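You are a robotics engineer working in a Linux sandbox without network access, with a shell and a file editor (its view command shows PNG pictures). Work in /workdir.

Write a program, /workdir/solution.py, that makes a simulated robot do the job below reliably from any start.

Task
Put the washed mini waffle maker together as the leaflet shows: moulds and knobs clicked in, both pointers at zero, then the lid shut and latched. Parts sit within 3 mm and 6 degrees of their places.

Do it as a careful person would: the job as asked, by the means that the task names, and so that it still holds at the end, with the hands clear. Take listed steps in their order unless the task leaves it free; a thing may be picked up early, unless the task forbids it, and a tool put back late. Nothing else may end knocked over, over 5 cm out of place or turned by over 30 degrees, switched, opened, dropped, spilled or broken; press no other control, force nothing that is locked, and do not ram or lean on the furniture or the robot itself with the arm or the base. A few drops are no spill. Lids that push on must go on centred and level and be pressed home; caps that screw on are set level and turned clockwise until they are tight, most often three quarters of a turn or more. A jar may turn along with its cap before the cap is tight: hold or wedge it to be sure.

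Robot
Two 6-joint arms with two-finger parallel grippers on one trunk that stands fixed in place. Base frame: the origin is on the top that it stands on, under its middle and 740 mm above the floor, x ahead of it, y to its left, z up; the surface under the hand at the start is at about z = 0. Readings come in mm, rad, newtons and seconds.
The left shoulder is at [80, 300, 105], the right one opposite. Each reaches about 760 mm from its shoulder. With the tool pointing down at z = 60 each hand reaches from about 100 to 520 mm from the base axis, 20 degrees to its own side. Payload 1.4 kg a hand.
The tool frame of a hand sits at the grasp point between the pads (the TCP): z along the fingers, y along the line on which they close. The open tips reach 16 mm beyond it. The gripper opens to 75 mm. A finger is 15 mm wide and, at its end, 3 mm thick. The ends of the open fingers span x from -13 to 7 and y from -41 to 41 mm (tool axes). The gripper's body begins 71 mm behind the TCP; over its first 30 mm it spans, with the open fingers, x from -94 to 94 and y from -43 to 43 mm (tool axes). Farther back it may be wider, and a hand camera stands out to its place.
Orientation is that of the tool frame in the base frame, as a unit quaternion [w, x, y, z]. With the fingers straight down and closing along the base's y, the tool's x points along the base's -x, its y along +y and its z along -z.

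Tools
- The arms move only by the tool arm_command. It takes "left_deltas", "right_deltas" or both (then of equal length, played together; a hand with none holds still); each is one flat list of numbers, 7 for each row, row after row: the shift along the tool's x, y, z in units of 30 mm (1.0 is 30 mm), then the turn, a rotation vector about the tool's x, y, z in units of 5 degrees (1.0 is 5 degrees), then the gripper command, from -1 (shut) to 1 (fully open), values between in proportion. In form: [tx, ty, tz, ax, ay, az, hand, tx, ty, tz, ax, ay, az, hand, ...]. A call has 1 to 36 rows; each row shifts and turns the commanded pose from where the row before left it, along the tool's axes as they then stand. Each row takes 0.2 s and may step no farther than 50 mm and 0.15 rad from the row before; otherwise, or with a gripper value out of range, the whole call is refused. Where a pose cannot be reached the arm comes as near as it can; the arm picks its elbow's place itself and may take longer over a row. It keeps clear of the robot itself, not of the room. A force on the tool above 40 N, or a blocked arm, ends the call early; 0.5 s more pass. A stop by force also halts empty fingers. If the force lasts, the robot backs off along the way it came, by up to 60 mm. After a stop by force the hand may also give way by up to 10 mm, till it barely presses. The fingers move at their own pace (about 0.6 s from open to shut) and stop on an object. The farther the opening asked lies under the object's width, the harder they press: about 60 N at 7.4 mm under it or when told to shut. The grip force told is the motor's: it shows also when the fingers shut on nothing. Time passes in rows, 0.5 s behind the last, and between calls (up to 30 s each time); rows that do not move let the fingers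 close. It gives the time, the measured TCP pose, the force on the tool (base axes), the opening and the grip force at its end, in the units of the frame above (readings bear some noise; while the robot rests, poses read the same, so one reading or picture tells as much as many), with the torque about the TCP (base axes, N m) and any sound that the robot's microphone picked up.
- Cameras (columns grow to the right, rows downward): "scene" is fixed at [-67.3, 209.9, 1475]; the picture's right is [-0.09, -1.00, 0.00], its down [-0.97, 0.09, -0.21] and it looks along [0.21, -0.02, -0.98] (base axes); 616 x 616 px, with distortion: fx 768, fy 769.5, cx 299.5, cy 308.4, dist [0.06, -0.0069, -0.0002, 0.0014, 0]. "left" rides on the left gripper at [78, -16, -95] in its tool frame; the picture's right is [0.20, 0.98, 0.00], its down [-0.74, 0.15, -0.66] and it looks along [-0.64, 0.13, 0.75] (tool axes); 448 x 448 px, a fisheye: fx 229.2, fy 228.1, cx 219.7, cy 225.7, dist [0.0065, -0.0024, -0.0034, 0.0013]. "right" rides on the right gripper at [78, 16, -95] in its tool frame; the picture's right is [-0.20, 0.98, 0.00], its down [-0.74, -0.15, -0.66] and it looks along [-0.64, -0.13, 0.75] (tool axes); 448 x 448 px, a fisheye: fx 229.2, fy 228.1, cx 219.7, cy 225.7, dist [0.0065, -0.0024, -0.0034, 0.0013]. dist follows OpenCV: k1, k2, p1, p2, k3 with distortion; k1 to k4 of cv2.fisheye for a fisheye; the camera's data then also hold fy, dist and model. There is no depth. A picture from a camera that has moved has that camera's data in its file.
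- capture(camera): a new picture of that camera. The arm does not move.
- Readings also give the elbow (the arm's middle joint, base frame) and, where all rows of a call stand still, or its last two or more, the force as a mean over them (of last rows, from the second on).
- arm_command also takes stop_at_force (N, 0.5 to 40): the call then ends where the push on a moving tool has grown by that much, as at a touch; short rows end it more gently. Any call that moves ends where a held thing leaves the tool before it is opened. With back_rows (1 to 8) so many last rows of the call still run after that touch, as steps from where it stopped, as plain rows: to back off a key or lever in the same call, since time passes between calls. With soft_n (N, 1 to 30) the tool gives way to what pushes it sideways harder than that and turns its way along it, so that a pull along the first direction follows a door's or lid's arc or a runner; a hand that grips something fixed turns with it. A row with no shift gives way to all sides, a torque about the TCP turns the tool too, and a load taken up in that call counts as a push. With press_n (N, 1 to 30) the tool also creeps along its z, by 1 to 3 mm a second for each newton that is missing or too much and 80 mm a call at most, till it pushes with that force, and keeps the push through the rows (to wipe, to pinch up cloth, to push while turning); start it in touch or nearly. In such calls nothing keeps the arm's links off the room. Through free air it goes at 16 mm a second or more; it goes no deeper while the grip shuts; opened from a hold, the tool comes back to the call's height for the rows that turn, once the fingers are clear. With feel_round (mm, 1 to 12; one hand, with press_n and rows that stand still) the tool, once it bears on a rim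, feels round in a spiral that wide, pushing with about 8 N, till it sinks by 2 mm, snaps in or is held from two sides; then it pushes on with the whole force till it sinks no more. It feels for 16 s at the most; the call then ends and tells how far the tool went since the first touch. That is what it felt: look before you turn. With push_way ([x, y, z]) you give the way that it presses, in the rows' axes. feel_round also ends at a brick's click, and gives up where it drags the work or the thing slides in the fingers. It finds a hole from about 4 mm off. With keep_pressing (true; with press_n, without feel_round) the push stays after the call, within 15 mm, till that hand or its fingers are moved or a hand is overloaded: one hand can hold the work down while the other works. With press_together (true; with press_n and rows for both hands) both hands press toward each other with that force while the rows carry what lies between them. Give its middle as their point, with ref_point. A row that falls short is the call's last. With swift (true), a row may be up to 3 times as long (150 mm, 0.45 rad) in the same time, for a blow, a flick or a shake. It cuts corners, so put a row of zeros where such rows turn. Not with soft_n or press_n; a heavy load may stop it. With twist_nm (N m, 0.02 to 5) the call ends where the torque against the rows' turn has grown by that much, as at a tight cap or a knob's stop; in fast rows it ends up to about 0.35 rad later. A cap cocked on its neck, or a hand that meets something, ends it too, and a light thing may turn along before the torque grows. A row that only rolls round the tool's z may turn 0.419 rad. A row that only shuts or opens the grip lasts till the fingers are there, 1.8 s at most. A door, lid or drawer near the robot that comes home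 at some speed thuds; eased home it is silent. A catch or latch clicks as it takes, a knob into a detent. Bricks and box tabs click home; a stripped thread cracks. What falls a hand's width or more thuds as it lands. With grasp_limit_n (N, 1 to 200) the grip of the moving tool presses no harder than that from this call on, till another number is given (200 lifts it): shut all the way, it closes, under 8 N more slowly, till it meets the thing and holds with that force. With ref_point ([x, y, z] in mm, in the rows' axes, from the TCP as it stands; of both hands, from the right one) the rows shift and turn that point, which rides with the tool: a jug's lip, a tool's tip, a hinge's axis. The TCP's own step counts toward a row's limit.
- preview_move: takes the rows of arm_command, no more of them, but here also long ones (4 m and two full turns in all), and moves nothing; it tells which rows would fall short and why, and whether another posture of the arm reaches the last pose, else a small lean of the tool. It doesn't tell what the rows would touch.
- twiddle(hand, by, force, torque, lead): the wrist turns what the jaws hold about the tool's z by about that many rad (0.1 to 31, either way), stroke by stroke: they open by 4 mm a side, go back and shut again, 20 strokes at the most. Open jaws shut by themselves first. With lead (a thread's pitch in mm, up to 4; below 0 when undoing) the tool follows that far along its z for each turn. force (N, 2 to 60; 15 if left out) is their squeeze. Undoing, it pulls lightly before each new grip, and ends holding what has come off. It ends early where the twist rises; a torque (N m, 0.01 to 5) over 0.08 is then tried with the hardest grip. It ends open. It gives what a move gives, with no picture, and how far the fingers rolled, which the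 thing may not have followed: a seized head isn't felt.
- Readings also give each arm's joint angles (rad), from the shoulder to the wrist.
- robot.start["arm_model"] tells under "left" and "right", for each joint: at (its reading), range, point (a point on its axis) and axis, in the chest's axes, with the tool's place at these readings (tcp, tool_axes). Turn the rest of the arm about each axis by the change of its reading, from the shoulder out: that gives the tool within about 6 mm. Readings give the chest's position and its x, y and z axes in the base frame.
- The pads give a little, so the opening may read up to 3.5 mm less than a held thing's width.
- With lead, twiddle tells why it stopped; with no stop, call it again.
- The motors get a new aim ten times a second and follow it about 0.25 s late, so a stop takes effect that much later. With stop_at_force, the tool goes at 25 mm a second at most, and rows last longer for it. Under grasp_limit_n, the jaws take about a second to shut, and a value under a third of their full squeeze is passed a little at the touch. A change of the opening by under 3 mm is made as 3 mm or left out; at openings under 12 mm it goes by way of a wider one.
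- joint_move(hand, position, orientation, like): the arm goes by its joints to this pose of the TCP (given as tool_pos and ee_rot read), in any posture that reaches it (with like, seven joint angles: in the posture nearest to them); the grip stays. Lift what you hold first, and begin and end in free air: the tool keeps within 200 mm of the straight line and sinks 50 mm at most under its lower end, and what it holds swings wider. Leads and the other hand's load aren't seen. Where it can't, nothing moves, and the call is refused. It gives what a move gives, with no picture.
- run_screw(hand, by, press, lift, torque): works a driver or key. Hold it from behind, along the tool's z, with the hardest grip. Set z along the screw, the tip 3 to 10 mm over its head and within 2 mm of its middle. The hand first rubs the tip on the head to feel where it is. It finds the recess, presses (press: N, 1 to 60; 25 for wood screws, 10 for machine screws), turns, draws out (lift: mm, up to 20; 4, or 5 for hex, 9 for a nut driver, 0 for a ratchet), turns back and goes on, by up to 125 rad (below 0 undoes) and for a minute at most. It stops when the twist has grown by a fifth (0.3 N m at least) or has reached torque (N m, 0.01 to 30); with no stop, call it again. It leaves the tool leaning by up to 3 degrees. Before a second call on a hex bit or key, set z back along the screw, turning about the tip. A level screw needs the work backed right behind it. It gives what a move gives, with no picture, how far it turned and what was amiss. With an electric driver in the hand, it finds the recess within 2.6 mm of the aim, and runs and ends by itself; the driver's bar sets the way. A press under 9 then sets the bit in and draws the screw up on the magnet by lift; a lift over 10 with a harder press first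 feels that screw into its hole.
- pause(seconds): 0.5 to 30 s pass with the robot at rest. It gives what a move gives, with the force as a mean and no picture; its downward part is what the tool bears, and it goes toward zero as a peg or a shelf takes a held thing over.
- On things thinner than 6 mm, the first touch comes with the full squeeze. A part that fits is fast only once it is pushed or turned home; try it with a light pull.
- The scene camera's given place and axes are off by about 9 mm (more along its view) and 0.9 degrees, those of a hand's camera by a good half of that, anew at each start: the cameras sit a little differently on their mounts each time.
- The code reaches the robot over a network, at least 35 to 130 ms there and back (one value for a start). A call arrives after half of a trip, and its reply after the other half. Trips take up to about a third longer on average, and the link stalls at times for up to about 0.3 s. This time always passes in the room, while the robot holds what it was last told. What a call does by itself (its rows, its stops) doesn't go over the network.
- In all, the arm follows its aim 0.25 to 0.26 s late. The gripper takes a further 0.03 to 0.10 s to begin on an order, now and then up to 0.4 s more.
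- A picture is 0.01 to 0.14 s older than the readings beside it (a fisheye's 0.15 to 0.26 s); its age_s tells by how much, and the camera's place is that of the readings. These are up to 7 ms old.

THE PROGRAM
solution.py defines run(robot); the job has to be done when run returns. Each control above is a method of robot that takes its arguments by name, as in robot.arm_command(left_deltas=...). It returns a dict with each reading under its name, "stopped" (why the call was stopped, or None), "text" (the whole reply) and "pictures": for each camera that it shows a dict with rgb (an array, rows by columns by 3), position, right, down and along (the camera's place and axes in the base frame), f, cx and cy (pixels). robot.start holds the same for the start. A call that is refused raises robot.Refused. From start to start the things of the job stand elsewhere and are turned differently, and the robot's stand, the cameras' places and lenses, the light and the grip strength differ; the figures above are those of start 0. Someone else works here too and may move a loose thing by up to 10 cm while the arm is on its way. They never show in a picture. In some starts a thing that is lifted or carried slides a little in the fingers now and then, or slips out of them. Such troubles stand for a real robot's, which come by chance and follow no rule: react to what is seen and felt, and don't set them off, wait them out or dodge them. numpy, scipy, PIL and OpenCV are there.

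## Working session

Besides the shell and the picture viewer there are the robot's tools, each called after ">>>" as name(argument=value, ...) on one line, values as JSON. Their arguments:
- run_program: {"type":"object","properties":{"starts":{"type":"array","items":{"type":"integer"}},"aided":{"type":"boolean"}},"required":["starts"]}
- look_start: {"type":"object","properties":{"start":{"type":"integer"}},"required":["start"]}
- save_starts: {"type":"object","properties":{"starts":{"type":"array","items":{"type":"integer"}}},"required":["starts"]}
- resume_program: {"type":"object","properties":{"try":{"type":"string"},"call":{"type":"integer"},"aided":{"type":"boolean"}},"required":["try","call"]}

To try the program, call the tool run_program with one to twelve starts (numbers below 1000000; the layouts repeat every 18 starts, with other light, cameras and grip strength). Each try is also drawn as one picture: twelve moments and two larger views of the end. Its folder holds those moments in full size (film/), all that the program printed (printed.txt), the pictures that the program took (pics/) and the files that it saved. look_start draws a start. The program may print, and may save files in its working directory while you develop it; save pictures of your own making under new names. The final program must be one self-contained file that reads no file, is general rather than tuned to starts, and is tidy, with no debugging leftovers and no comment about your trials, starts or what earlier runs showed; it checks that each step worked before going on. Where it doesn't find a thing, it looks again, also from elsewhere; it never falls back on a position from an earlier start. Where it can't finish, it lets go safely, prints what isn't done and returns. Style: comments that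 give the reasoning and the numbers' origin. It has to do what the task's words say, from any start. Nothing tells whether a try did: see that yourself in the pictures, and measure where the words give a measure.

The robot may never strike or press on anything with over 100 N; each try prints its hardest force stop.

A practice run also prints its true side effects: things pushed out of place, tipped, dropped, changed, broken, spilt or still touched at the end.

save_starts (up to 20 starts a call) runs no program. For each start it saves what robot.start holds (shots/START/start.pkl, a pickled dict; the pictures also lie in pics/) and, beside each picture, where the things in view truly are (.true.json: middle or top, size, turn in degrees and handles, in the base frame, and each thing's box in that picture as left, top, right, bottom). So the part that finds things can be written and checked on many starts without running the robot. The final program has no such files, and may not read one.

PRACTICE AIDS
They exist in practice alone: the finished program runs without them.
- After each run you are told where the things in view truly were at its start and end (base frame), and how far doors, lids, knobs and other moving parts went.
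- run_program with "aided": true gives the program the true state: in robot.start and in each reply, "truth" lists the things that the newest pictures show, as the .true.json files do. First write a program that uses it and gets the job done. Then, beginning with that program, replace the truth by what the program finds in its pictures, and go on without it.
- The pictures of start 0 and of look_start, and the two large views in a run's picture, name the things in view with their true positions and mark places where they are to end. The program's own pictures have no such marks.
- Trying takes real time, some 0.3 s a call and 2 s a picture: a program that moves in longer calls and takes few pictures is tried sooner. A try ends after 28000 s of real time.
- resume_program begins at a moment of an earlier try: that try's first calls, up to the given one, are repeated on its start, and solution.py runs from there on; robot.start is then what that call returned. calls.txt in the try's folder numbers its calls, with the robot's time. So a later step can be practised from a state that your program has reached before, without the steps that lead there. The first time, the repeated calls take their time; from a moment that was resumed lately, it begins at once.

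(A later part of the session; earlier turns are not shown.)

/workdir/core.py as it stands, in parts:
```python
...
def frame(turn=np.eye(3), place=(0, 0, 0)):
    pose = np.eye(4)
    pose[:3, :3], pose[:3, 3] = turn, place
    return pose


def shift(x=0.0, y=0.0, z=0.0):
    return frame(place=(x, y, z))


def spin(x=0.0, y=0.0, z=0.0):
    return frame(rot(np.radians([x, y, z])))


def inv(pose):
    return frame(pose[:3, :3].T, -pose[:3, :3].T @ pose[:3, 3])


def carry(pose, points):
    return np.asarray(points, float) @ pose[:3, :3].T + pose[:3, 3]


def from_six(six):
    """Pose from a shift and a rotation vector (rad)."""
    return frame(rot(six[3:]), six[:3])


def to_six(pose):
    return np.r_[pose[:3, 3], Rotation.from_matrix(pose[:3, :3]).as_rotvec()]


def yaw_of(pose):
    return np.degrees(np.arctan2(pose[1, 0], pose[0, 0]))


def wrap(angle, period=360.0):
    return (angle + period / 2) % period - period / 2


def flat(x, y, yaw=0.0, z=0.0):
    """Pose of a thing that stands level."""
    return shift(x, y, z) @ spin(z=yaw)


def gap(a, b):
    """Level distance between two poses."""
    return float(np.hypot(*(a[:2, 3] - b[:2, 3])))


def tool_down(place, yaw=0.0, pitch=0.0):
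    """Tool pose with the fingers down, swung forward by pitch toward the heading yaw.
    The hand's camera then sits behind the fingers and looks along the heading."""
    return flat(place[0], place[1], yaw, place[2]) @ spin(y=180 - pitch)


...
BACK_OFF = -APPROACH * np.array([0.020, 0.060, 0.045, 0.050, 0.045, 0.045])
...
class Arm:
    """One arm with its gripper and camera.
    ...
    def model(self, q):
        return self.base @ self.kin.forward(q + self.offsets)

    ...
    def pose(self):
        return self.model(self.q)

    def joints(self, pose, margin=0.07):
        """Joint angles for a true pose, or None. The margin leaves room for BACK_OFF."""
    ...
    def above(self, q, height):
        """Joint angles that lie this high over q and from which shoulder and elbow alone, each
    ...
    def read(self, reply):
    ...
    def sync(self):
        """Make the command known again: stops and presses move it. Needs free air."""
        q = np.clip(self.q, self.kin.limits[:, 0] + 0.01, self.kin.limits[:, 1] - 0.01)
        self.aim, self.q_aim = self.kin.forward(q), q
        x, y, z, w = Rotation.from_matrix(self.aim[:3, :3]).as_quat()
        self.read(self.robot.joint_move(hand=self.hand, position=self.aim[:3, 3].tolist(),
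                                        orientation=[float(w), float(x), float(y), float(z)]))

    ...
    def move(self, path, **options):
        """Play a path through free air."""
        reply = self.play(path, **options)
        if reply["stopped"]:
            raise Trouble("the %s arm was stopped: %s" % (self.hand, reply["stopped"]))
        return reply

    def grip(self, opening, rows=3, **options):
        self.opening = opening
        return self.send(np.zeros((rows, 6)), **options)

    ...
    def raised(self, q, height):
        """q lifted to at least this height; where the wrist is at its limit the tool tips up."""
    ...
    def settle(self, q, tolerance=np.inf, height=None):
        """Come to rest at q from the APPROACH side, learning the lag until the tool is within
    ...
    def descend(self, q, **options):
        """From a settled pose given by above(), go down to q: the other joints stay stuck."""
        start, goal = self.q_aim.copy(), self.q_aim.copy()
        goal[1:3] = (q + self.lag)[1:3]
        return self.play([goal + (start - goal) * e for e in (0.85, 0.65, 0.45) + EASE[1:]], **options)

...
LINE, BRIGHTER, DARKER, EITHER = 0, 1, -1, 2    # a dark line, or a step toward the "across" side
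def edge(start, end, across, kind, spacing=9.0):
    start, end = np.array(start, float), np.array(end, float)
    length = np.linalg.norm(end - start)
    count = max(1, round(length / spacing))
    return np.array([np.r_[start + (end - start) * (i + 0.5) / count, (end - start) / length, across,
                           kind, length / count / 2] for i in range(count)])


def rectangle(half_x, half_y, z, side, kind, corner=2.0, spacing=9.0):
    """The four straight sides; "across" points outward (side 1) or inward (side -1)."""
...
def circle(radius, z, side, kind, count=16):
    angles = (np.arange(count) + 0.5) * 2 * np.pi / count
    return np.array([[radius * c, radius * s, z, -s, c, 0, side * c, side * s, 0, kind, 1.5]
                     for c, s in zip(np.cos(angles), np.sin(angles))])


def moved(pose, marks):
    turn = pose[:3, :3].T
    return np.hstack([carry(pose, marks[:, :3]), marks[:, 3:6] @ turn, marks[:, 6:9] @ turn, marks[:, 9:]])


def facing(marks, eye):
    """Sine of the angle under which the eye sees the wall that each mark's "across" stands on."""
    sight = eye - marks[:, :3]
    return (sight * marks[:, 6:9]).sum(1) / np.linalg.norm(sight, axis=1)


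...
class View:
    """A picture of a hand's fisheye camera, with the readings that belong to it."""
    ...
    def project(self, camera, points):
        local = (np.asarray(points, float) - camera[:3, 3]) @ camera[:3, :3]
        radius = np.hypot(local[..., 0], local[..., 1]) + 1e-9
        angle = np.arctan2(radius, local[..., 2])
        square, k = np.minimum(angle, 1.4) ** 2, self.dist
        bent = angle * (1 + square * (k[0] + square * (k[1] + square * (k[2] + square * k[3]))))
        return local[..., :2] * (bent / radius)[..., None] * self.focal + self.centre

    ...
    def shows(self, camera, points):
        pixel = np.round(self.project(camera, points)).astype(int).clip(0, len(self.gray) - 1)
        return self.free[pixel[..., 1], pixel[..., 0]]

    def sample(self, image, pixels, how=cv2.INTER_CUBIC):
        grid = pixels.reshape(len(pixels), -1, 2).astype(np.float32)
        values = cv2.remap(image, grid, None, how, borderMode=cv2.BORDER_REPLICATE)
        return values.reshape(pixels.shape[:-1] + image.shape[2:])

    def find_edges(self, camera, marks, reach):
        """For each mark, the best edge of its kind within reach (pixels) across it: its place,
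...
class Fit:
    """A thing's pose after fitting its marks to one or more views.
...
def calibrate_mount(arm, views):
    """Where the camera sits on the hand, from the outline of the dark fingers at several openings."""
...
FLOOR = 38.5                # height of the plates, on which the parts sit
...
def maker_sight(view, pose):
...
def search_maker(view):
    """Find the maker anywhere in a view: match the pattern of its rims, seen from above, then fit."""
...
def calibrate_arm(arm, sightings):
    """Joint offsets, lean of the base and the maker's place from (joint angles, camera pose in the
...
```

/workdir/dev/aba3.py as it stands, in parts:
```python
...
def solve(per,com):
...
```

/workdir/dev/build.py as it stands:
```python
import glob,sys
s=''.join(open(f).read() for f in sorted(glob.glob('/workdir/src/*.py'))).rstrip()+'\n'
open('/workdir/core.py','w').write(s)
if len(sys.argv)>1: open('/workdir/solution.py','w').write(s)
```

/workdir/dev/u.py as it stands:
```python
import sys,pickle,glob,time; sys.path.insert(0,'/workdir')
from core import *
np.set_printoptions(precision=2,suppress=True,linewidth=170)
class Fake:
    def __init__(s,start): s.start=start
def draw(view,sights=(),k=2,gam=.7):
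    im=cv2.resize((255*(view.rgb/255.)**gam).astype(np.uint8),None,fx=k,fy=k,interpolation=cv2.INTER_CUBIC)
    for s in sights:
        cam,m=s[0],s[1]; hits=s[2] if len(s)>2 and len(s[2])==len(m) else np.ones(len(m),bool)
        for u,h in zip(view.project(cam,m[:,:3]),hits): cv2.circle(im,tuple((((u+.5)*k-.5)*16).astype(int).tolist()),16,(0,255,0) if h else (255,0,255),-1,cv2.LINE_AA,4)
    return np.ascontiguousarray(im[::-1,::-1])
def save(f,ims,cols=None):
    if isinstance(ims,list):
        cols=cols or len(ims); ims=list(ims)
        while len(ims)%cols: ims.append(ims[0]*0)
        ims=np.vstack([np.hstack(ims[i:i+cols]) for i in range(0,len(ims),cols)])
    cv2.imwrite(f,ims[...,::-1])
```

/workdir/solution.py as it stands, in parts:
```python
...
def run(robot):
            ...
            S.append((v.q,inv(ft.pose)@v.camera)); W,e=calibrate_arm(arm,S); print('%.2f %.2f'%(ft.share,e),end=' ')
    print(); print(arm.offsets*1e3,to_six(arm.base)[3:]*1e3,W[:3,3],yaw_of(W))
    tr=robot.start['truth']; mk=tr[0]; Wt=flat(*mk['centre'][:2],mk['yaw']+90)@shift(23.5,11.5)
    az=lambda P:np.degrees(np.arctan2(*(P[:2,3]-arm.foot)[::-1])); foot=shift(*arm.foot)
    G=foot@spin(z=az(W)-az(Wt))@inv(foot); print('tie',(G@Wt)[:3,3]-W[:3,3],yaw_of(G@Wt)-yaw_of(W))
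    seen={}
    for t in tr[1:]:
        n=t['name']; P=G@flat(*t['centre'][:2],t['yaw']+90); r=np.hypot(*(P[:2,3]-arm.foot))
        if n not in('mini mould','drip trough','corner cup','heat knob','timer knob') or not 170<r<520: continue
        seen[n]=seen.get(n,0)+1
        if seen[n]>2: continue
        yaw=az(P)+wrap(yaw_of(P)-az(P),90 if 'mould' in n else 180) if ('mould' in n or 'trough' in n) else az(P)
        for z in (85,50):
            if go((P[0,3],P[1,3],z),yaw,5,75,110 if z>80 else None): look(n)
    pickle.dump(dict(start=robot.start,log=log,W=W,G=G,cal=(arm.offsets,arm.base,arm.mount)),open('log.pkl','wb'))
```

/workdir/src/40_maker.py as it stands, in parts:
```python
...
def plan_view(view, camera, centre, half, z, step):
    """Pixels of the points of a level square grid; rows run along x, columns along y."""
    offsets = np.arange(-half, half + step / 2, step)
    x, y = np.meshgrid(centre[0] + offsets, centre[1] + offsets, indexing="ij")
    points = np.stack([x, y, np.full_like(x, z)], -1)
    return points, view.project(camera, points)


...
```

View /workdir/v/a.png

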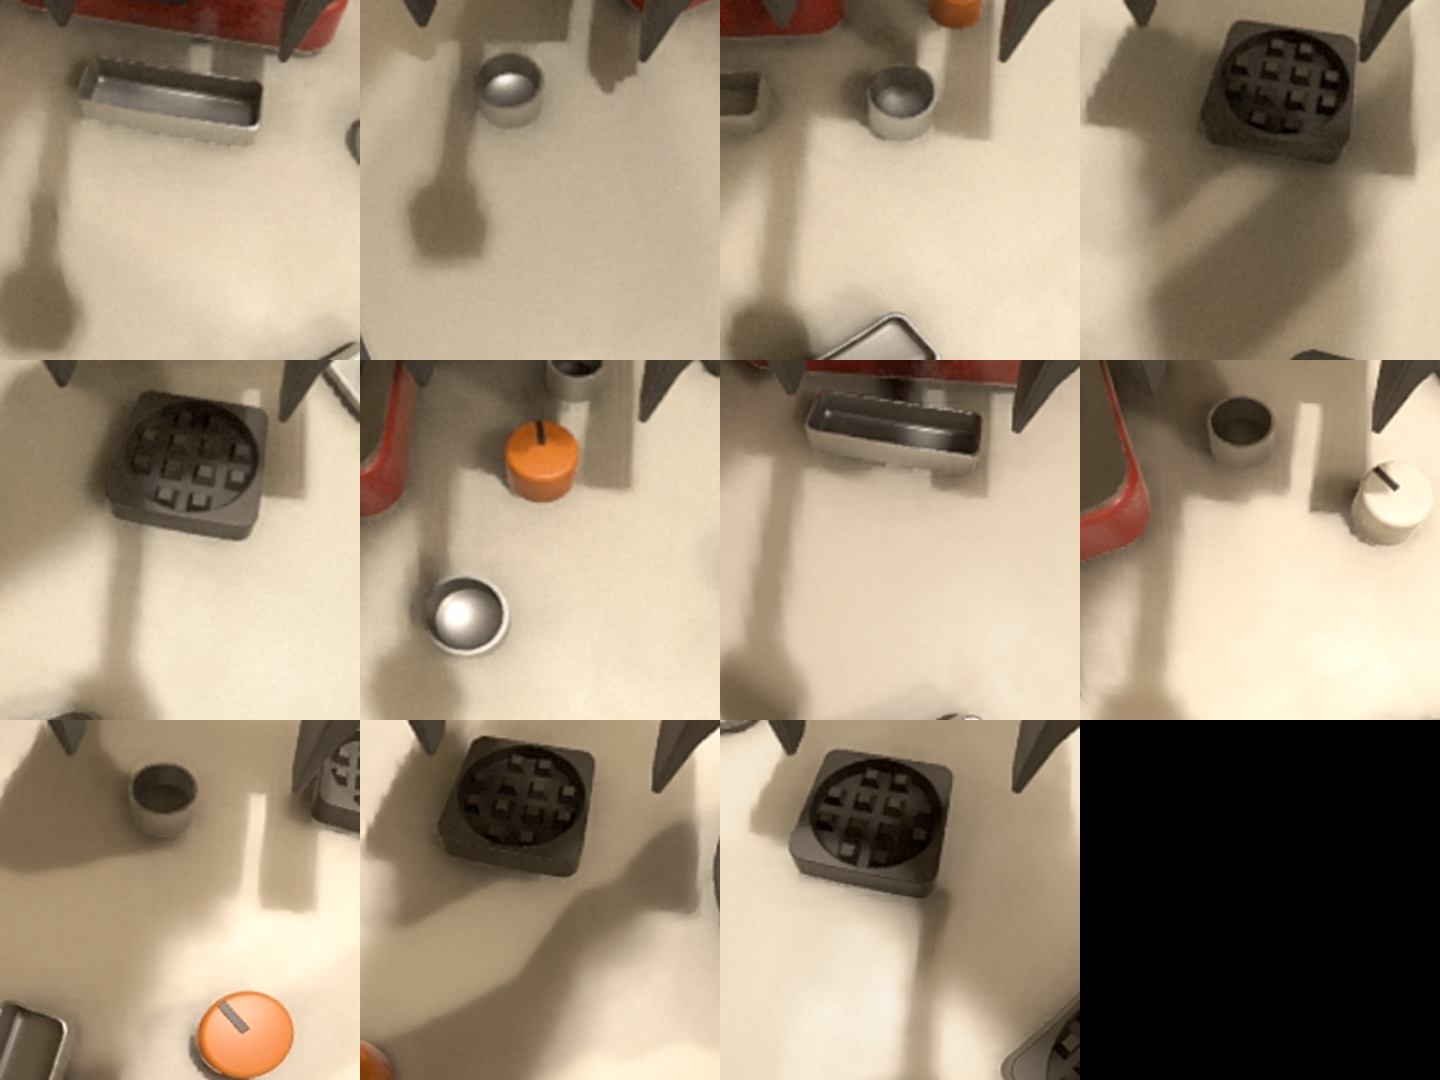

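View /workdir/v/b.png

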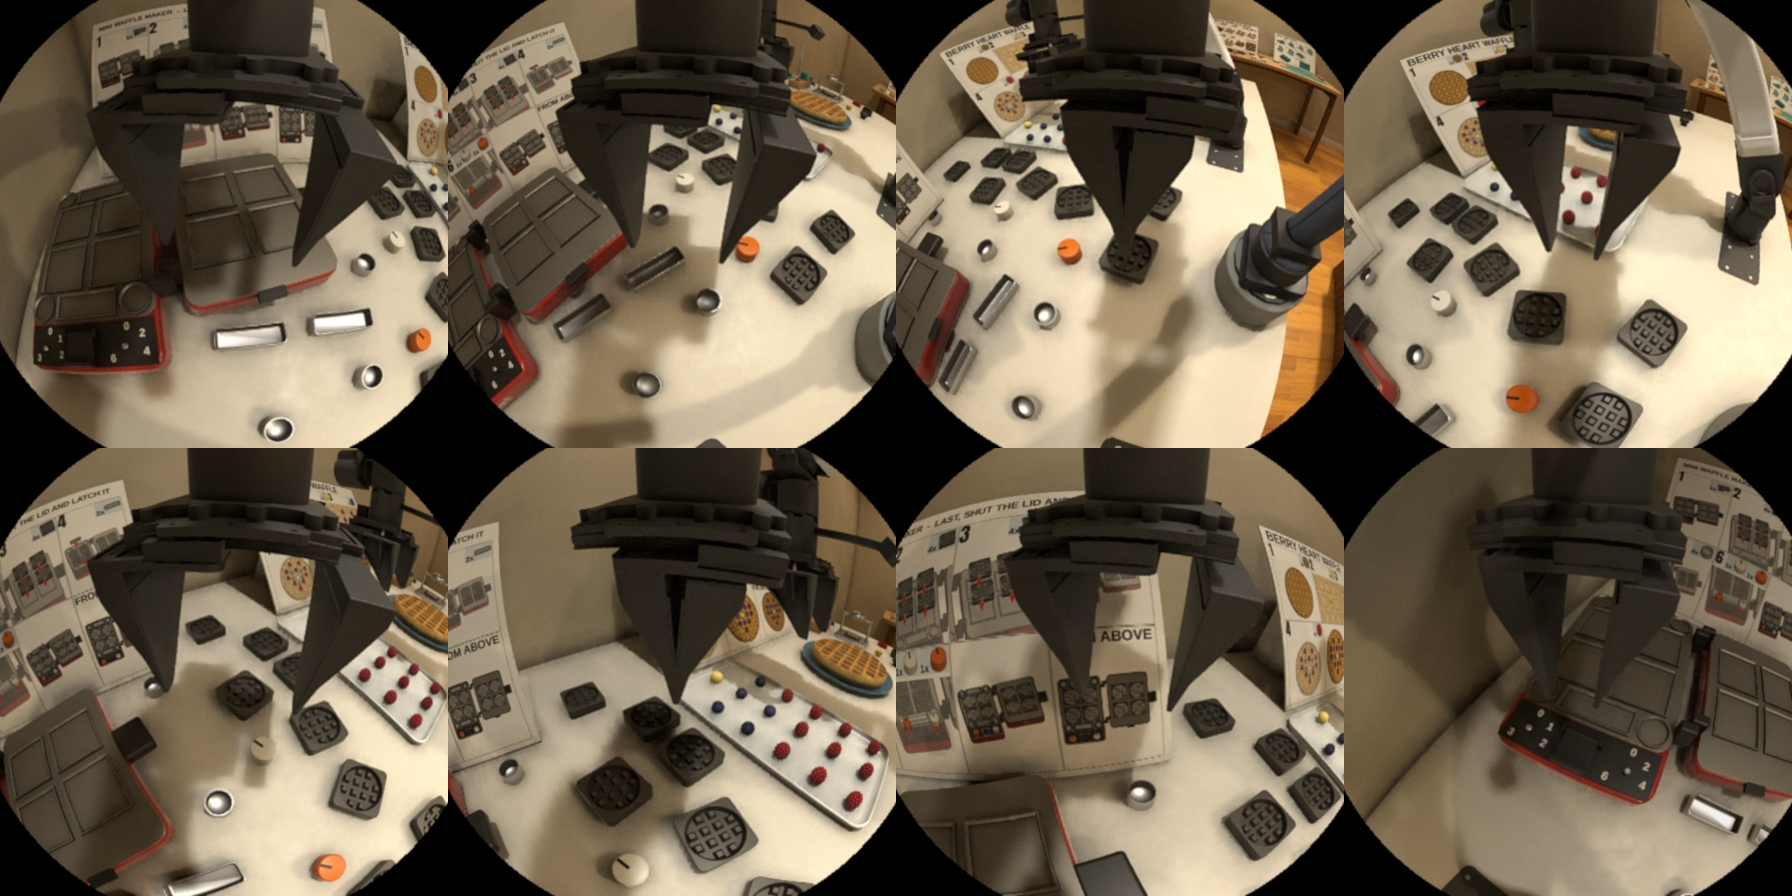

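```bash
cd /workdir && cat >> dev/u.py <<'E'
def load(f):
    L=pickle.load(open(f,'rb')); arm=Arm(Fake(L['start']),'left'); arm.offsets,arm.base,arm.mount=L['cal']; V=[]
    for tag,r,p,t in L['log']:
        arm.read(r); v=View(arm,p); v.tag=tag; v.truth=t; V.append(v)
    return L,arm,V
def crop(view,cam,pt,half=40,size=320,sights=(),gam=.7):
    u=view.project(cam,pt); k=size/(2*half)
    A=np.array([[-k,0,size/2+k*u[0]],[0,-k,size/2+k*u[1]]])
    im=cv2.warpAffine((255*(view.rgb/255.)**gam).astype(np.uint8),A,(size,size),flags=cv2.INTER_CUBIC)
    for s in sights:
        c,m=s[0],s[1]; hits=s[2] if len(s)>2 and len(s[2])==len(m) else np.ones(len(m),bool)
        for p,h in zip(view.project(c,m[:,:3]),hits): cv2.circle(im,tuple(((A@np.r_[p,1])*16).astype(int).tolist()),24,(0,255,0) if h else (255,0,255),-1,cv2.LINE_AA,4)
    return im
E
cat > dev/t13.py <<'E'
from u import *
ims=[]
for s,tags in ((4,('drip trough','corner cup','mini mould','heat knob')),(7,('drip trough','corner cup','mini mould','heat knob'))):
    L,arm,V=load(f'runs/009_start{s}/log.pkl')
    for tg in tags:
        v=[v for v in V if v.tag==tg][1]; P=v.arm.model(v.q)[:3,3].copy(); P[2]=10
        ims.append(crop(v,v.camera,P,{'d':70,'c':45,'m':70,'h':45}[tg[0]],448))
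save('v/a.png',ims,4)
E
python dev/t13.py
```

```text
(no output)
```

View /workdir/v/a.png

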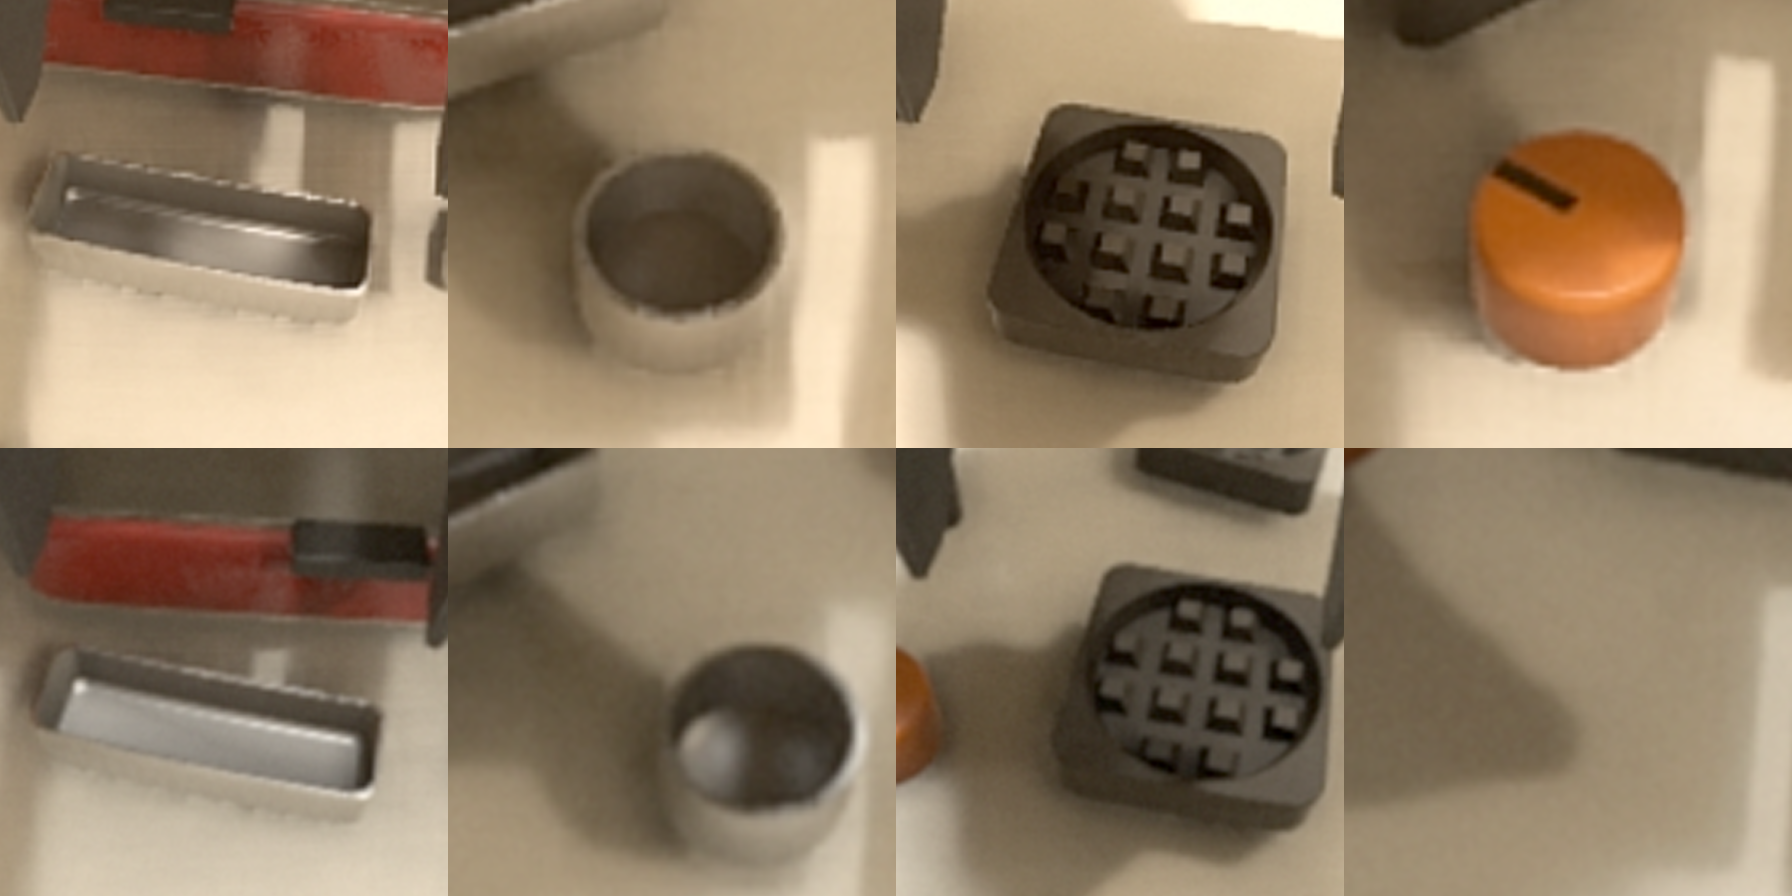

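```bash
cd /workdir && cat > src/50_parts.py <<'E'

# --------------------------------------------------------------------------- the parts
# A part's frame: origin in the middle of its underside, z up. A trough is long in y, and a knob's
# pointer lies along x, so that each part is in place when it has its seat's frame.

DIM = dict(cav=24.2, stud=3.0, pitch=11.0, stop=12.0, sfoot=8.0, top=27.0, foot=27.0, cup=12.1, tx=10.2, ty=33.2,
           knob=13.3, kz=17.5, kf=13.5, p0=1.5, p1=12.5, pw=1.2)


def mould_marks(eye, D=DIM):
    top, foot = rectangle(D["top"], D["top"], 14, 1, BRIGHTER, 6, 6), rectangle(D["foot"], D["foot"], 0, 1, BRIGHTER, 6, 6)
    wall = facing(top, eye)
    top[wall > 0, 9] = DARKER
    hollow = circle(D["cav"], 14, 1, BRIGHTER, 28)
    studs = np.vstack([moved(shift(D["pitch"] * x, D["pitch"] * y), rectangle(D["stud"], D["stud"], D["stop"], 1, DARKER, 0.8))
                       for x in (-1.5, -0.5, 0.5, 1.5) for y in (-1.5, -0.5, 0.5, 1.5) if abs(x) + abs(y) < 3])
    clear = facing(np.hstack([studs[:, :6], studs[:, :3] * [1, 1, 0] / 18]), eye) < 0.3
    return np.vstack([top[(wall < 0) | (wall > 0.2)], foot[wall > 0.05], hollow[facing(hollow, eye) < -0.1],
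                      studs[(facing(studs, eye) > 0.25) & clear]])


def trough_marks(eye, D=DIM):
    return rectangle(D["tx"], D["ty"], 15, 1, BRIGHTER, 3, 4)


def cup_marks(eye, D=DIM):
    return circle(D["cup"], 16, 1, BRIGHTER, 24)


def knob_marks(eye, D=DIM):
    top, foot = circle(D["knob"], D["kz"], 1, EITHER, 24), circle(D["kf"], 0, 1, EITHER, 24)
    pointer = [edge((D["p0"], s * D["pw"], 18.2), (D["p1"], s * D["pw"], 18.2), (0, s, 0), BRIGHTER, 2.5) for s in (1, -1)]
    return np.vstack([top, foot[facing(foot, eye) > 0.2]] + pointer)


class Kind:
    def __init__(self, name, half, height, period, marks):
        self.name, self.half, self.height, self.period, self.marks = name, np.array(half), height, period, marks


MOULD = Kind("mould", (27, 27), 14, 90, mould_marks)
TROUGH = Kind("drip trough", (11, 34), 15, 180, trough_marks)
CUP = Kind("corner cup", (13, 13), 16, 0, cup_marks)
HEAT = Kind("heat knob", (13.5, 13.5), 18, 360, knob_marks)
TIMER = Kind("timer knob", (13.5, 13.5), 18, 360, knob_marks)


def part_sight(view, camera, kind, pose):
    local = inv(pose) @ camera
    marks = kind.marks(local[:3, 3])
    return view, camera, marks[view.shows(local, marks[:, :3])]


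def fit_part(view, kind, guess, reaches=(5, 3, 2, 2), sink=1.5):
    """Fit a part that stands on the table; sink is the doubt (mm) about the table's height."""
    camera = view.camera
    spread = (8, 8, sink, 0.3, 0.3, 10 if kind.period else 0.1)
    return Fit(lambda pose: [part_sight(view, camera, kind, pose)], guess, spread, reaches)


def colours(view, camera, pose, points):
    return view.sample(view.rgb, view.project(camera, carry(pose, points))[None], cv2.INTER_LINEAR)[0].astype(float)


def pointer_of(view, camera, pose):
    """Direction of the darkest ray on a knob's top, its darkness against the rest of the top,
    how even that rest is, and its colour."""
    angles = np.radians(np.arange(0, 360, 5))
    rays = np.array([[r * np.cos(a), r * np.sin(a), 18] for a in angles for r in (4, 6, 8, 10)])
    rgb = colours(view, camera, pose, rays)
    light = np.log(rgb.max(1) + 10).reshape(len(angles), -1)
    best = light.mean(1).argmin()
    rest = np.abs(wrap(np.degrees(angles - angles[best]))) > 40
    return (np.degrees(angles[best]), np.median(np.median(light[rest], 0) - light[best]), light[rest].std(),
            np.median(rgb, 0))


def candidates(view):
    """Places where the edges seen from above resemble a part's top: (kind, pose, score)."""
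    camera, step = view.camera, 1.5
    points, pixels = plan_view(view, camera, camera[:2, 3], 1.7 * (camera[2, 3] - 15), 15, step)
    plan = cv2.GaussianBlur(view.sample(np.log(view.gray + 10), pixels, cv2.INTER_LINEAR), (0, 0), 0.7)
    seen = view.shows(camera, points)
    gx, gy = np.gradient(plan)
    size = np.hypot(gx, gy) + 1e-6
    # Every clear edge counts alike, however strong: shadows and glints change contrast a lot.
    strength = seen / (size + 0.025)
    signed = [gx * strength, gy * strength]
    unsigned = [(gx * gx - gy * gy) / size * strength, 2 * gx * gy / size * strength]
    shapes = [(MOULD, 10, np.vstack([rectangle(27, 27, 0, 1, 0, 5, 1.5), circle(24.2, 0, 1, 0, 100)]), 0.25),
              (TROUGH, 6, rectangle(10.2, 33.2, 0, 1, 0, 2, 1.5), 0.4),
              (CUP, 1, circle(12.1, 0, 1, 0, 100), 0.4), (TIMER, 360, circle(13.3, 0, 1, 0, 100), 0.25)]
    found = []
    for kind, turn, outline, least in shapes:
        yaws, scores = range(0, max(kind.period, 1), turn), []
        for yaw in yaws:
            marks = moved(spin(z=yaw), outline)
            reach = int(np.hypot(*kind.half) / step) + 2
            cells, (nx, ny) = np.round(marks[:, :2] / step).astype(int) + reach, marks[:, 6:8].T
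            pairs = zip(unsigned, (nx * nx - ny * ny, 2 * nx * ny)) if kind is TIMER else zip(signed, (nx, ny))
            score = 0
            for image, values in pairs:
                pattern = np.zeros((2 * reach + 1,) * 2, np.float32)
                np.add.at(pattern, (cells[:, 0], cells[:, 1]), values / len(marks))
                score = score + cv2.filter2D(image.astype(np.float32), -1, pattern)
            scores.append(score)
        best, which = np.max(scores, 0), np.argmax(scores, 0)
        for i, j in np.argwhere((best > least) & (best == cv2.dilate(best, np.ones((13, 13))))):
            found.append((kind, flat(*points[i, j, :2], yaws[which[i, j]]), best[i, j]))
    return found

E
python dev/build.py; cat > dev/t14.py <<'E'
from u import *
NM={'mini mould':MOULD,'drip trough':TROUGH,'corner cup':CUP,'heat knob':TIMER,'timer knob':TIMER}
R={}; good=[]
for s in (0,4,7,10):
    L,arm,V=load(f'runs/009_start{s}/log.pkl'); t0=time.time()
    for v in V:
        if v.tag=='maker': continue
        tr=[(NM[t['name']],(L['G']@flat(*t['centre'][:2]))) for t in v.truth if t['name'] in NM]
        for k,P,sc in candidates(v):
            if k is TIMER: P=P@spin(z=pointer_of(v,v.camera,P)[0])
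            ft=fit_part(v,k,P,sink=3)
            ok=any(k is k2 and gap(P,Q)<26 for k2,Q in tr)
            R.setdefault((k.name,ok),[]).append((sc,ft.share,ft.count,ft.pose[2,3]))
            if ok and ft.share>.6: good.append((s,V.index(v),k.name,ft.pose,ft.share,ft.count))
    print(time.time()-t0,len(V))
for k in sorted(R): print(k,len(R[k]),*np.percentile(R[k],[5,25,50,75,95],axis=0).T)
pickle.dump(good,open('dev/p1.pkl','wb'))
E
python dev/t14.py
```

```text
51.6064817905426 27
44.399447202682495 29
45.59790372848511 29
42.54387140274048 25
('corner cup', False) 3585 [0.41 0.44 0.5  0.56 0.67] [0.21 0.32 0.38 0.46 0.58] [ 5.  7.  9. 11. 14.] [-0.97 -0.42 -0.12  0.21  0.87]
('corner cup', True) 212 [0.42 0.51 0.6  0.77 0.89] [0.17 0.38 0.75 0.92 1.  ] [ 4.  9. 17. 21. 24.] [-4.49 -1.69 -0.49  0.23  1.36]
('drip trough', False) 4606 [0.41 0.43 0.48 0.53 0.63] [0.24 0.34 0.45 0.55 0.74] [ 9. 13. 17. 20. 26.] [-1.51 -0.56 -0.06  0.39  1.31]
('drip trough', True) 143 [0.41 0.46 0.54 0.67 0.82] [0.26 0.39 0.58 0.83 1.  ] [ 9.  14.5 20.  30.5 36. ] [-3.17 -1.53 -0.57  0.01  0.82]
('mould', False) 2194 [0.25 0.28 0.31 0.36 0.45] [0.08 0.14 0.19 0.25 0.36] [ 5.  8. 11. 15. 21.] [-1.24 -0.43 -0.03  0.36  1.11]
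('mould', True) 464 [0.26 0.34 0.45 0.59 0.74] [0.17 0.27 0.45 0.72 0.82] [ 8.   15.   24.5  42.   52.85] [-1.87 -0.91 -0.27  0.34  1.16]
('timer knob', False) 4824 [0.26 0.29 0.33 0.4  0.57] [0.17 0.27 0.36 0.43 0.55] [ 6. 10. 14. 17. 22.] [-1.37 -0.61 -0.18  0.24  1.02]
('timer knob', True) 92 [0.27 0.4  0.56 0.65 0.72] [0.2  0.34 0.66 0.82 0.93] [ 7.  13.  20.5 32.  37. ] [-2.44 -1.51 -0.86 -0.21  0.53]
```

```bash
cd /workdir && cat > dev/t15.py <<'E'
from u import *
import core
good=pickle.load(open('dev/p1.pkl','rb')); Vs={s:load(f'runs/009_start{s}/log.pkl')[2] for s in (0,4,7,10)}
for kind,keys in ((MOULD,['cav','stud','pitch','stop','top','foot']),(TROUGH,['tx','ty']),(CUP,['cup']),(TIMER,['knob','kz','kf','pw'])):
    ob=[[Vs[s][i],P] for s,i,n,P,sh,c in good if n==kind.name and sh>.7 and np.linalg.norm(P[:3,3]-Vs[s][i].camera[:3,3])<230]
    for it in range(4):
        H=np.eye(len(keys))*.1; g=np.zeros(len(keys)); zs=[];sh=[]
        for o in ob:
            v,P=o; P0=flat(*P[:2,3],yaw_of(P)); ft=fit_part(v,kind,P0,(3,2,2),sink=2.5); o[1]=P=ft.pose; zs.append(P[2,3]); sh.append(ft.share)
            loc=inv(P)@v.camera; m=kind.marks(loc[:3,3]); ok=v.shows(loc,m[:,:3]); f,a,c=v.find_edges(loc,m,2)
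            res=lambda L,m:((v.project(L,m[:,:3])-f)*a).sum(1)
            r=res(loc,m); Jp=np.array([(res(inv(from_six(e*1e-4))@loc,m)-r)/1e-4 for e in np.eye(6)]).T; Js=[]
            for k in keys:
                m2=kind.marks(loc[:3,3],{**DIM,k:DIM[k]+1e-5}); Js.append((res(loc,m2)-r)/1e-5 if len(m2)==len(m) else r*0)
            Js=np.array(Js).T; w=ok*np.minimum(c/.04,1)**2/(1+(r/.5)**2)/.8**2
            S=np.diag(1/np.array([8,8,2.5,.005,.005,.2])**2); A=np.linalg.inv(Jp.T@(Jp*w[:,None])+S); B=Js.T@(Jp*w[:,None])
            H+=Js.T@(Js*w[:,None])-B@A@B.T; g+=Js.T@(w*r)-B@A@(Jp.T@(w*r)+S@to_six(inv(P0)@P))
        for k,d in zip(keys,-np.linalg.solve(H,g)): DIM[k]+=d
    print(kind.name,len(ob),{k:round(float(DIM[k]),2) for k in keys},np.sqrt(np.diag(np.linalg.inv(H))),'z',np.mean(zs).round(2),np.std(zs).round(2),'share',np.mean(sh).round(2))
    ims=globals().setdefault('ims',[])
    for v,P in ob[::max(1,len(ob)//5)][:5]:
        ft=fit_part(v,kind,P,(2,2)); _,c,m=part_sight(v,v.camera,kind,ft.pose); d=np.linalg.norm(P[:3,3]-c[:3,3])
        ims.append(crop(v,c,carry(P,[0,0,9]),np.hypot(*kind.half)*250/d+6,300,[(inv(ft.pose)@c,m,ft.hits)]))
save('v/a.png',ims,5)
E
python dev/t15.py
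```

```text
mould 32 {'cav': 24.74, 'stud': 2.36, 'pitch': 12.03, 'stop': 11.87, 'top': 26.82, 'foot': 26.79} [0.09 0.17 0.08 0.24 0.09 0.12] z -0.2 0.64 share 0.91
drip trough 41 {'tx': 9.83, 'ty': 33.06} [0.04 0.11] z -0.01 0.93 share 0.91
corner cup 57 {'cup': 11.75} [0.03] z -0.05 1.8 share 0.9
timer knob 10 {'knob': 13.13, 'kz': 17.05, 'kf': 13.51, 'pw': 1.46} [0.09 0.37 0.27 0.07] z 0.01 0.96 share 0.86
```

View /workdir/v/a.png

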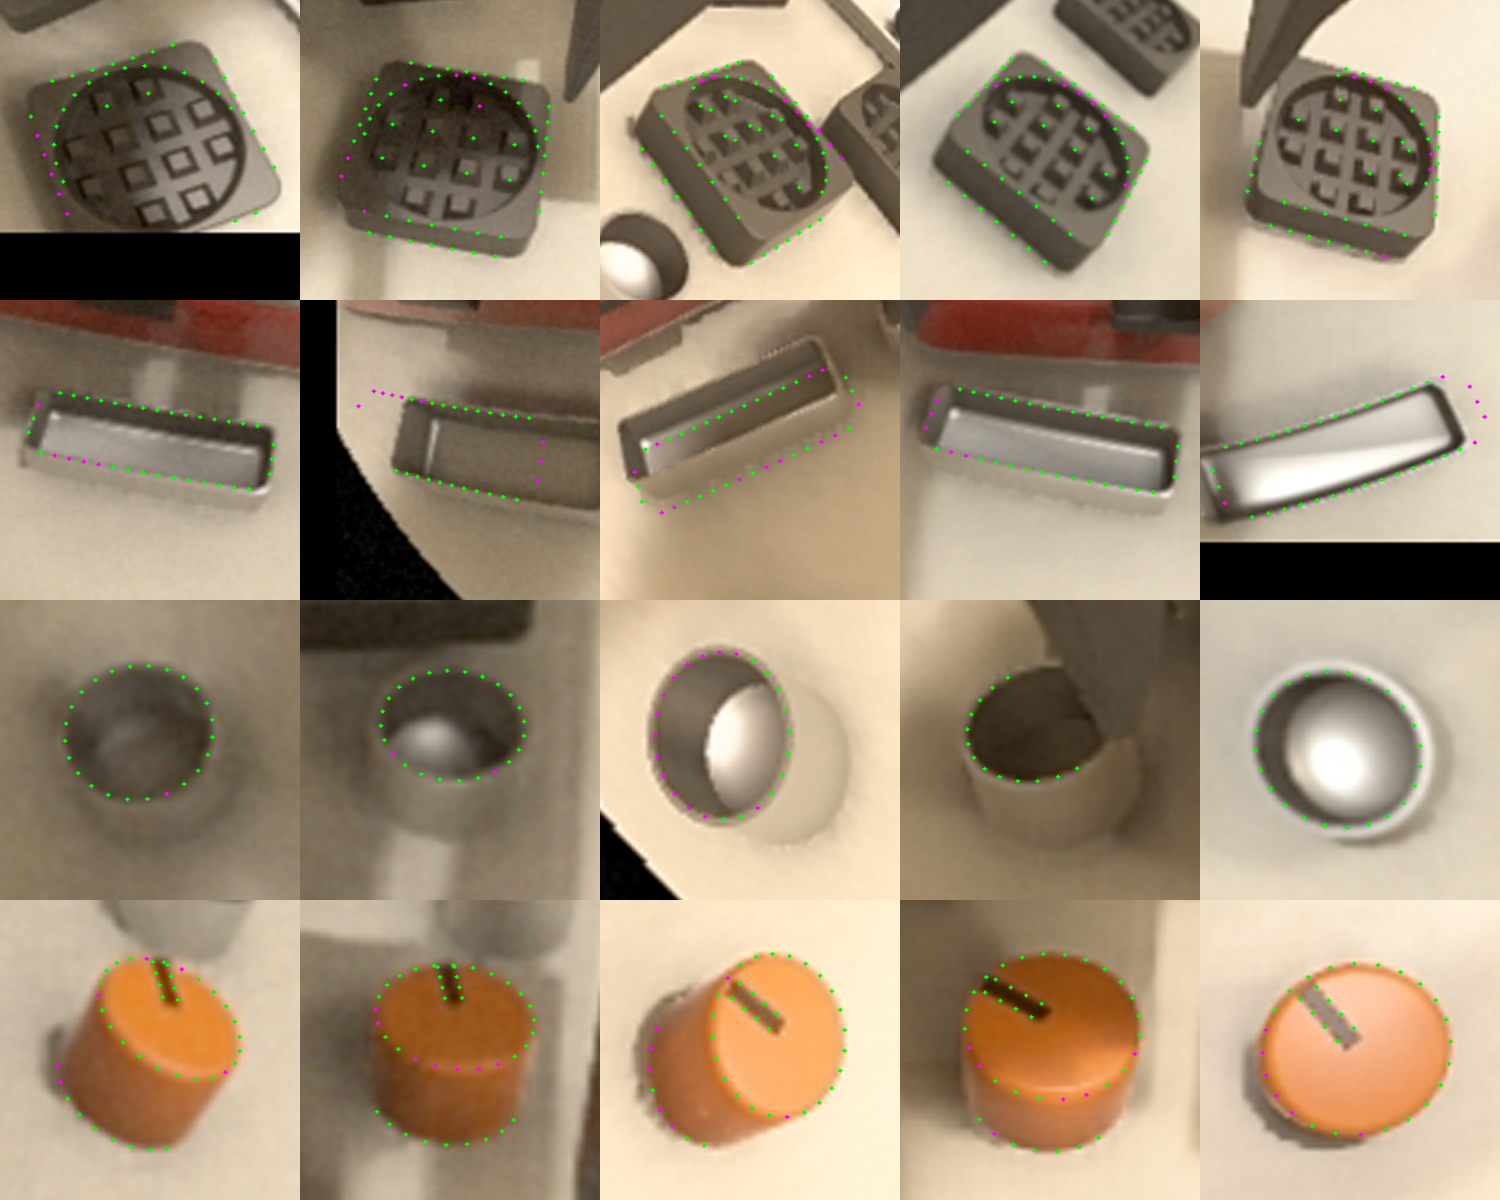

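```bash
cd /workdir && python - <<'E'
s=open('src/50_parts.py').read()
a=s.index('DIM = dict'); b=s.index('class Kind')
s=s[:a]+'''MOULD_TOP, MOULD_FOOT = (rectangle(26.8, 26.8, z, 1, BRIGHTER, 6, 6) for z in (14, 0))
MOULD_HOLLOW = circle(24.75, 14, 1, BRIGHTER, 28)
MOULD_STUDS = np.vstack([moved(shift(x, y), rectangle(2.4, 2.4, 11.9, 1, DARKER, 0.6))
                         for x in (-18, -6, 6, 18) for y in (-18, -6, 6, 18) if abs(x) + abs(y) < 30])
TROUGH_MOUTH = rectangle(9.85, 33.05, 15, 1, BRIGHTER, 3, 4)
CUP_MOUTH = circle(11.75, 16, 1, BRIGHTER, 24)
KNOB_TOP, KNOB_FOOT = circle(13.15, 17.1, 1, EITHER, 24), circle(13.5, 0, 1, EITHER, 24)
KNOB_POINTER = np.vstack([edge((1.5, 1.45 * s, 18.2), (12, 1.45 * s, 18.2), (0, s, 0), BRIGHTER, 2.5)
                          for s in (1, -1)])


def mould_marks(eye):
    """A mould is darker than what is round it, and its walls are darker than its top."""
    top, wall = MOULD_TOP.copy(), facing(MOULD_TOP, eye)
    top[wall > 0, 9] = DARKER
    outward = np.hstack([MOULD_STUDS[:, :6], MOULD_STUDS[:, :3] * [1, 1, 0] / 18])
    studs = (facing(MOULD_STUDS, eye) > 0.25) & (facing(outward, eye) < 0.3)
    return np.vstack([top[(wall < 0) | (wall > 0.2)], MOULD_FOOT[wall > 0.05],
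                      MOULD_HOLLOW[facing(MOULD_HOLLOW, eye) < -0.1], MOULD_STUDS[studs]])


def knob_marks(eye):
    return np.vstack([KNOB_TOP, KNOB_FOOT[facing(KNOB_FOOT, eye) > 0.2], KNOB_POINTER])


'''+s[b:]
s=s.replace('180, trough_marks)','180, lambda eye: TROUGH_MOUTH)').replace('0, cup_marks)','0, lambda eye: CUP_MOUTH)')
open('src/50_parts.py','w').write(s)
E
python dev/build.py; cat > dev/x.py <<'E'
"""experiment helpers (aided)"""
import sys,time,pickle,os,re; sys.path.insert(0,'/workdir')
from core import *
np.set_printoptions(precision=1,suppress=True,linewidth=160)
def six(P): s=to_six(P); s[3:]=np.degrees(s[3:]); return s
def extra(r):
    return ' | '.join(l for l in r['text'].split('\n') if not re.match(r'(t:|left_|right_|left joints|right joints|chest|truth)',l))[:300]
class X:
    def __init__(s,robot,state=None):
        s.robot=robot; s.log=[]
        if state:
            D=pickle.load(open(state,'rb')); s.start=D['start']
            real=robot.start
            class F: start=D['start']
            s.arm=Arm(F,'left'); s.arm.robot=robot; s.arm.__dict__.update(D['arm']); s.W=D['W']; s.G=D['G']; s.held=D['held']
        else: s.start=robot.start; s.arm=Arm(robot,'left'); s.arm.sync(); s.held=None
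    def dump(s,f='state.pkl'):
        pickle.dump(dict(start=s.start,arm={k:v for k,v in s.arm.__dict__.items() if k not in('robot','kin')},W=s.W,G=s.G,held=s.held),open(f,'wb'))
    def end(s):
        a=s.arm; pickle.dump(dict(start=s.start,log=s.log,W=s.W,G=s.G,cal=(a.offsets,a.base,a.mount)),open('log.pkl','wb'))
    def look(s,tag=''):
        p=s.robot.capture(camera='left'); s.truth=p.get('truth'); s.log.append((tag,s.arm.reply,p['pictures']['left'],s.truth)); return View(s.arm,p['pictures']['left'])
    def go(s,p,yaw,pit,w=None,h=110,tol=np.inf):
        for dp in range(0,40,3):
            q=s.arm.joints(tool_down(p,yaw,pit+dp))
            if q is not None: break
        else: print('no',p,yaw); return False
        if w is not None: s.arm.opening=w
        s.arm.settle(q,tol,h); return True
    def calib(s):
        arm=s.arm; V=[]
        for r,az,w in [(230,-50,50),(250,-78,0),(400,-68,25),(390,-42,75)]:
            p=np.r_[arm.foot+r*np.array([np.cos(np.radians(az)),np.sin(np.radians(az))]),135]
            if s.go(p,az,0,w): V.append(s.look('survey'))
        calibrate_mount(arm,V)
        s.go((330,340,130),0,3); v=s.look('maker'); ft=search_maker(v); S=[(v.q,inv(ft.pose)@v.camera)]; W,e=calibrate_arm(arm,S)
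        for p,y,pit in [((10,-20,130),0,10),((-100,-30,120),30,0),((-30,-190,110),55,3),((-60,-50,120),-65,3),((30,-130,170),10,22)]:
            if s.go(carry(W,p),yaw_of(W)+y,pit):
                v=s.look('maker'); ft=Fit(lambda P:[maker_sight(v,P)],W,(20,20,20,5,5,5),(10,6,4,3,2,2))
                if ft.share<.7: ft=search_maker(v)
                S.append((v.q,inv(ft.pose)@v.camera)); W,e=calibrate_arm(arm,S)
        s.W=W; mk=s.start['truth'][0]; Wt=flat(*mk['centre'][:2],mk['yaw']+90)@shift(23.5,11.5)
        s.G=shift(*(W-Wt)[:2,3])
    def maker(s,tag='maker'):
        s.v=v=s.look(tag); ft=Fit(lambda P:[maker_sight(v,P)],s.W,(5,5,2,.5,.5,1),(8,5,3,2,2)); s.L=ft.pose; s.ft=ft; return ft.pose
    def grasp(s,kind,P,seat,tips=5.5,least=0):
        best=None
        for pit in range(least,30,3):
            for a in np.arange(0,360,kind.period if kind.period in(90,180) else 15):
                g=tool_down((0,0,tips+4*np.cos(np.radians(pit))+5*np.sin(np.radians(pit))),a,pit)@shift(-2,0,-12)
                qs=[s.arm.joints(P@g,.12)]
                if qs[0] is None: continue
                for b in (np.arange(0,360,kind.period) if kind.period else -a+np.arange(-30,31,15)):
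                    q=s.arm.joints(seat@spin(z=b)@g,.12)
                    if q is not None:
                        c=abs(wrap(a+b))*2+np.degrees(abs(qs[0][5]))*.5+pit
                        if best is None or c<best[0]: best=(c,g,seat@spin(z=b))
        return best[1:]
    def pick(s,kind,xy,seat,force=25,**k):
        arm=s.arm; nm={'mould':'mini mould'}.get(kind.name,kind.name); P=s.G@flat(*xy)
        t=min([t for t in s.start['truth'] if t['name']==nm] or [dict(centre=xy,yaw=-90)],key=lambda t:np.hypot(t['centre'][0]-xy[0],t['centre'][1]-xy[1]))
        P=s.G@flat(*t['centre'][:2],t['yaw']+90)
        g,_=s.grasp(kind,P,s.W@seat,**k); arm.opening=75
        arm.settle(arm.joints(shift(z=60)@P@g,0),height=115); v=s.look('pre')
        c=[(sc-gap(Q,P)/400,Q) for k_,Q,sc in candidates(v) if k_.marks is kind.marks and gap(Q,P)<(110 if kind is MOULD else 30)]; Q=max(c,key=lambda a:a[0])[1]
        if kind.period==360: Q=Q@spin(z=pointer_of(v,v.camera,Q)[0])
        ft=fit_part(v,kind,Q); P=flat(*ft.pose[:2,3],yaw_of(ft.pose)); g,goal=s.grasp(kind,P,s.W@seat,**k)
        arm.settle(arm.above(arm.joints(P@g),28),1); v=s.look('hover'); ft=fit_part(v,kind,P); P=flat(*ft.pose[:2,3],yaw_of(ft.pose),ft.pose[2,3])
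        q=arm.joints(P@g); arm.settle(arm.above(q,28),.7); arm.descend(q)
        print('pick',kind.name,'share %.2f z %.1f'%(ft.share,P[2,3]),'miss',six(inv(P@g)@arm.pose))
        held=inv(arm.pose)@P; r=arm.grip(0,6,grasp_limit_n=force); print('  width',arm.width,r['left_finger_force'],extra(r))
        arm.move([arm.raised(arm.q,z) for z in (45,70,95)]); s.kind=kind
        s.held=held; v=s.look('held'); s.inhand(v,True); print('  held',six(inv(g)@inv(held))[:0],six(inv(held)@s.held),'share %.2f'%s.hf.share,s.hf.error[:3])
        return inv(s.W)@goal
    def inhand(s,v,first=False):
        s.hf=Fit(lambda P:[part_sight(v,s.arm.mount,s.kind,P)],s.held,(2,2,1,1.5,1.5,2),(6,4,2,2) if first else (3,2,2)); s.held=s.hf.pose
    def hover(s,seat,off=np.eye(4),travel=True,h=12):
        arm=s.arm
        if travel: arm.settle(arm.above(arm.joints(s.W@seat@inv(s.held)),30),height=115); s.maker('far'); arm.settle(arm.above(arm.joints(s.L@seat@inv(s.held)),h),1)
        old=s.held; s.maker('near'); s.inhand(s.v); print('hover: maker %.2f'%s.ft.share,six(inv(s.W)@s.L),'held %.2f'%s.hf.share,six(inv(old)@s.held))
        return s.aim(seat,off,h)
    def aim(s,seat,off,h=12,below=0):
        s.seat=seat; q=s.arm.joints(s.L@seat@off@inv(s.held),0); s.arm.settle(s.arm.above(q,h),.5); return q
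    def rel(s): return six(inv(s.L@s.seat)@s.arm.pose@s.held)
E
cat > solution.py <<'E'
import sys; sys.path.insert(0,'/workdir/dev')
from x import *
def run(robot):
    x=X(robot); arm=x.arm
    try:
        x.calib(); x.dump('s0.pkl')
        seat=x.pick(MOULD,(380,90),shift(-35,-35,FLOOR)); q=x.hover(seat); x.dump('s1.pkl')
        for off in [(0,0,0),(1,0,0),(0,1,0),(-1,0,0),(0,-1,0),(2,2,0),(0,0,2)]:
            q=x.aim(seat,flat(*off)); r=arm.descend(arm.above(q,-3)); print(off,x.rel(),arm.force,extra(r))
            x.look('down'); print('    ',[(t['centre'],t['yaw'],t['tilt']) for t in x.truth if t['name']=='mini mould' and t['centre'][2]>20])
            arm.move([arm.above(q,15)+BACK_OFF*[0,.5,.5,0,0,0]])
    finally: x.end()
E
```

```text
(no output)
```

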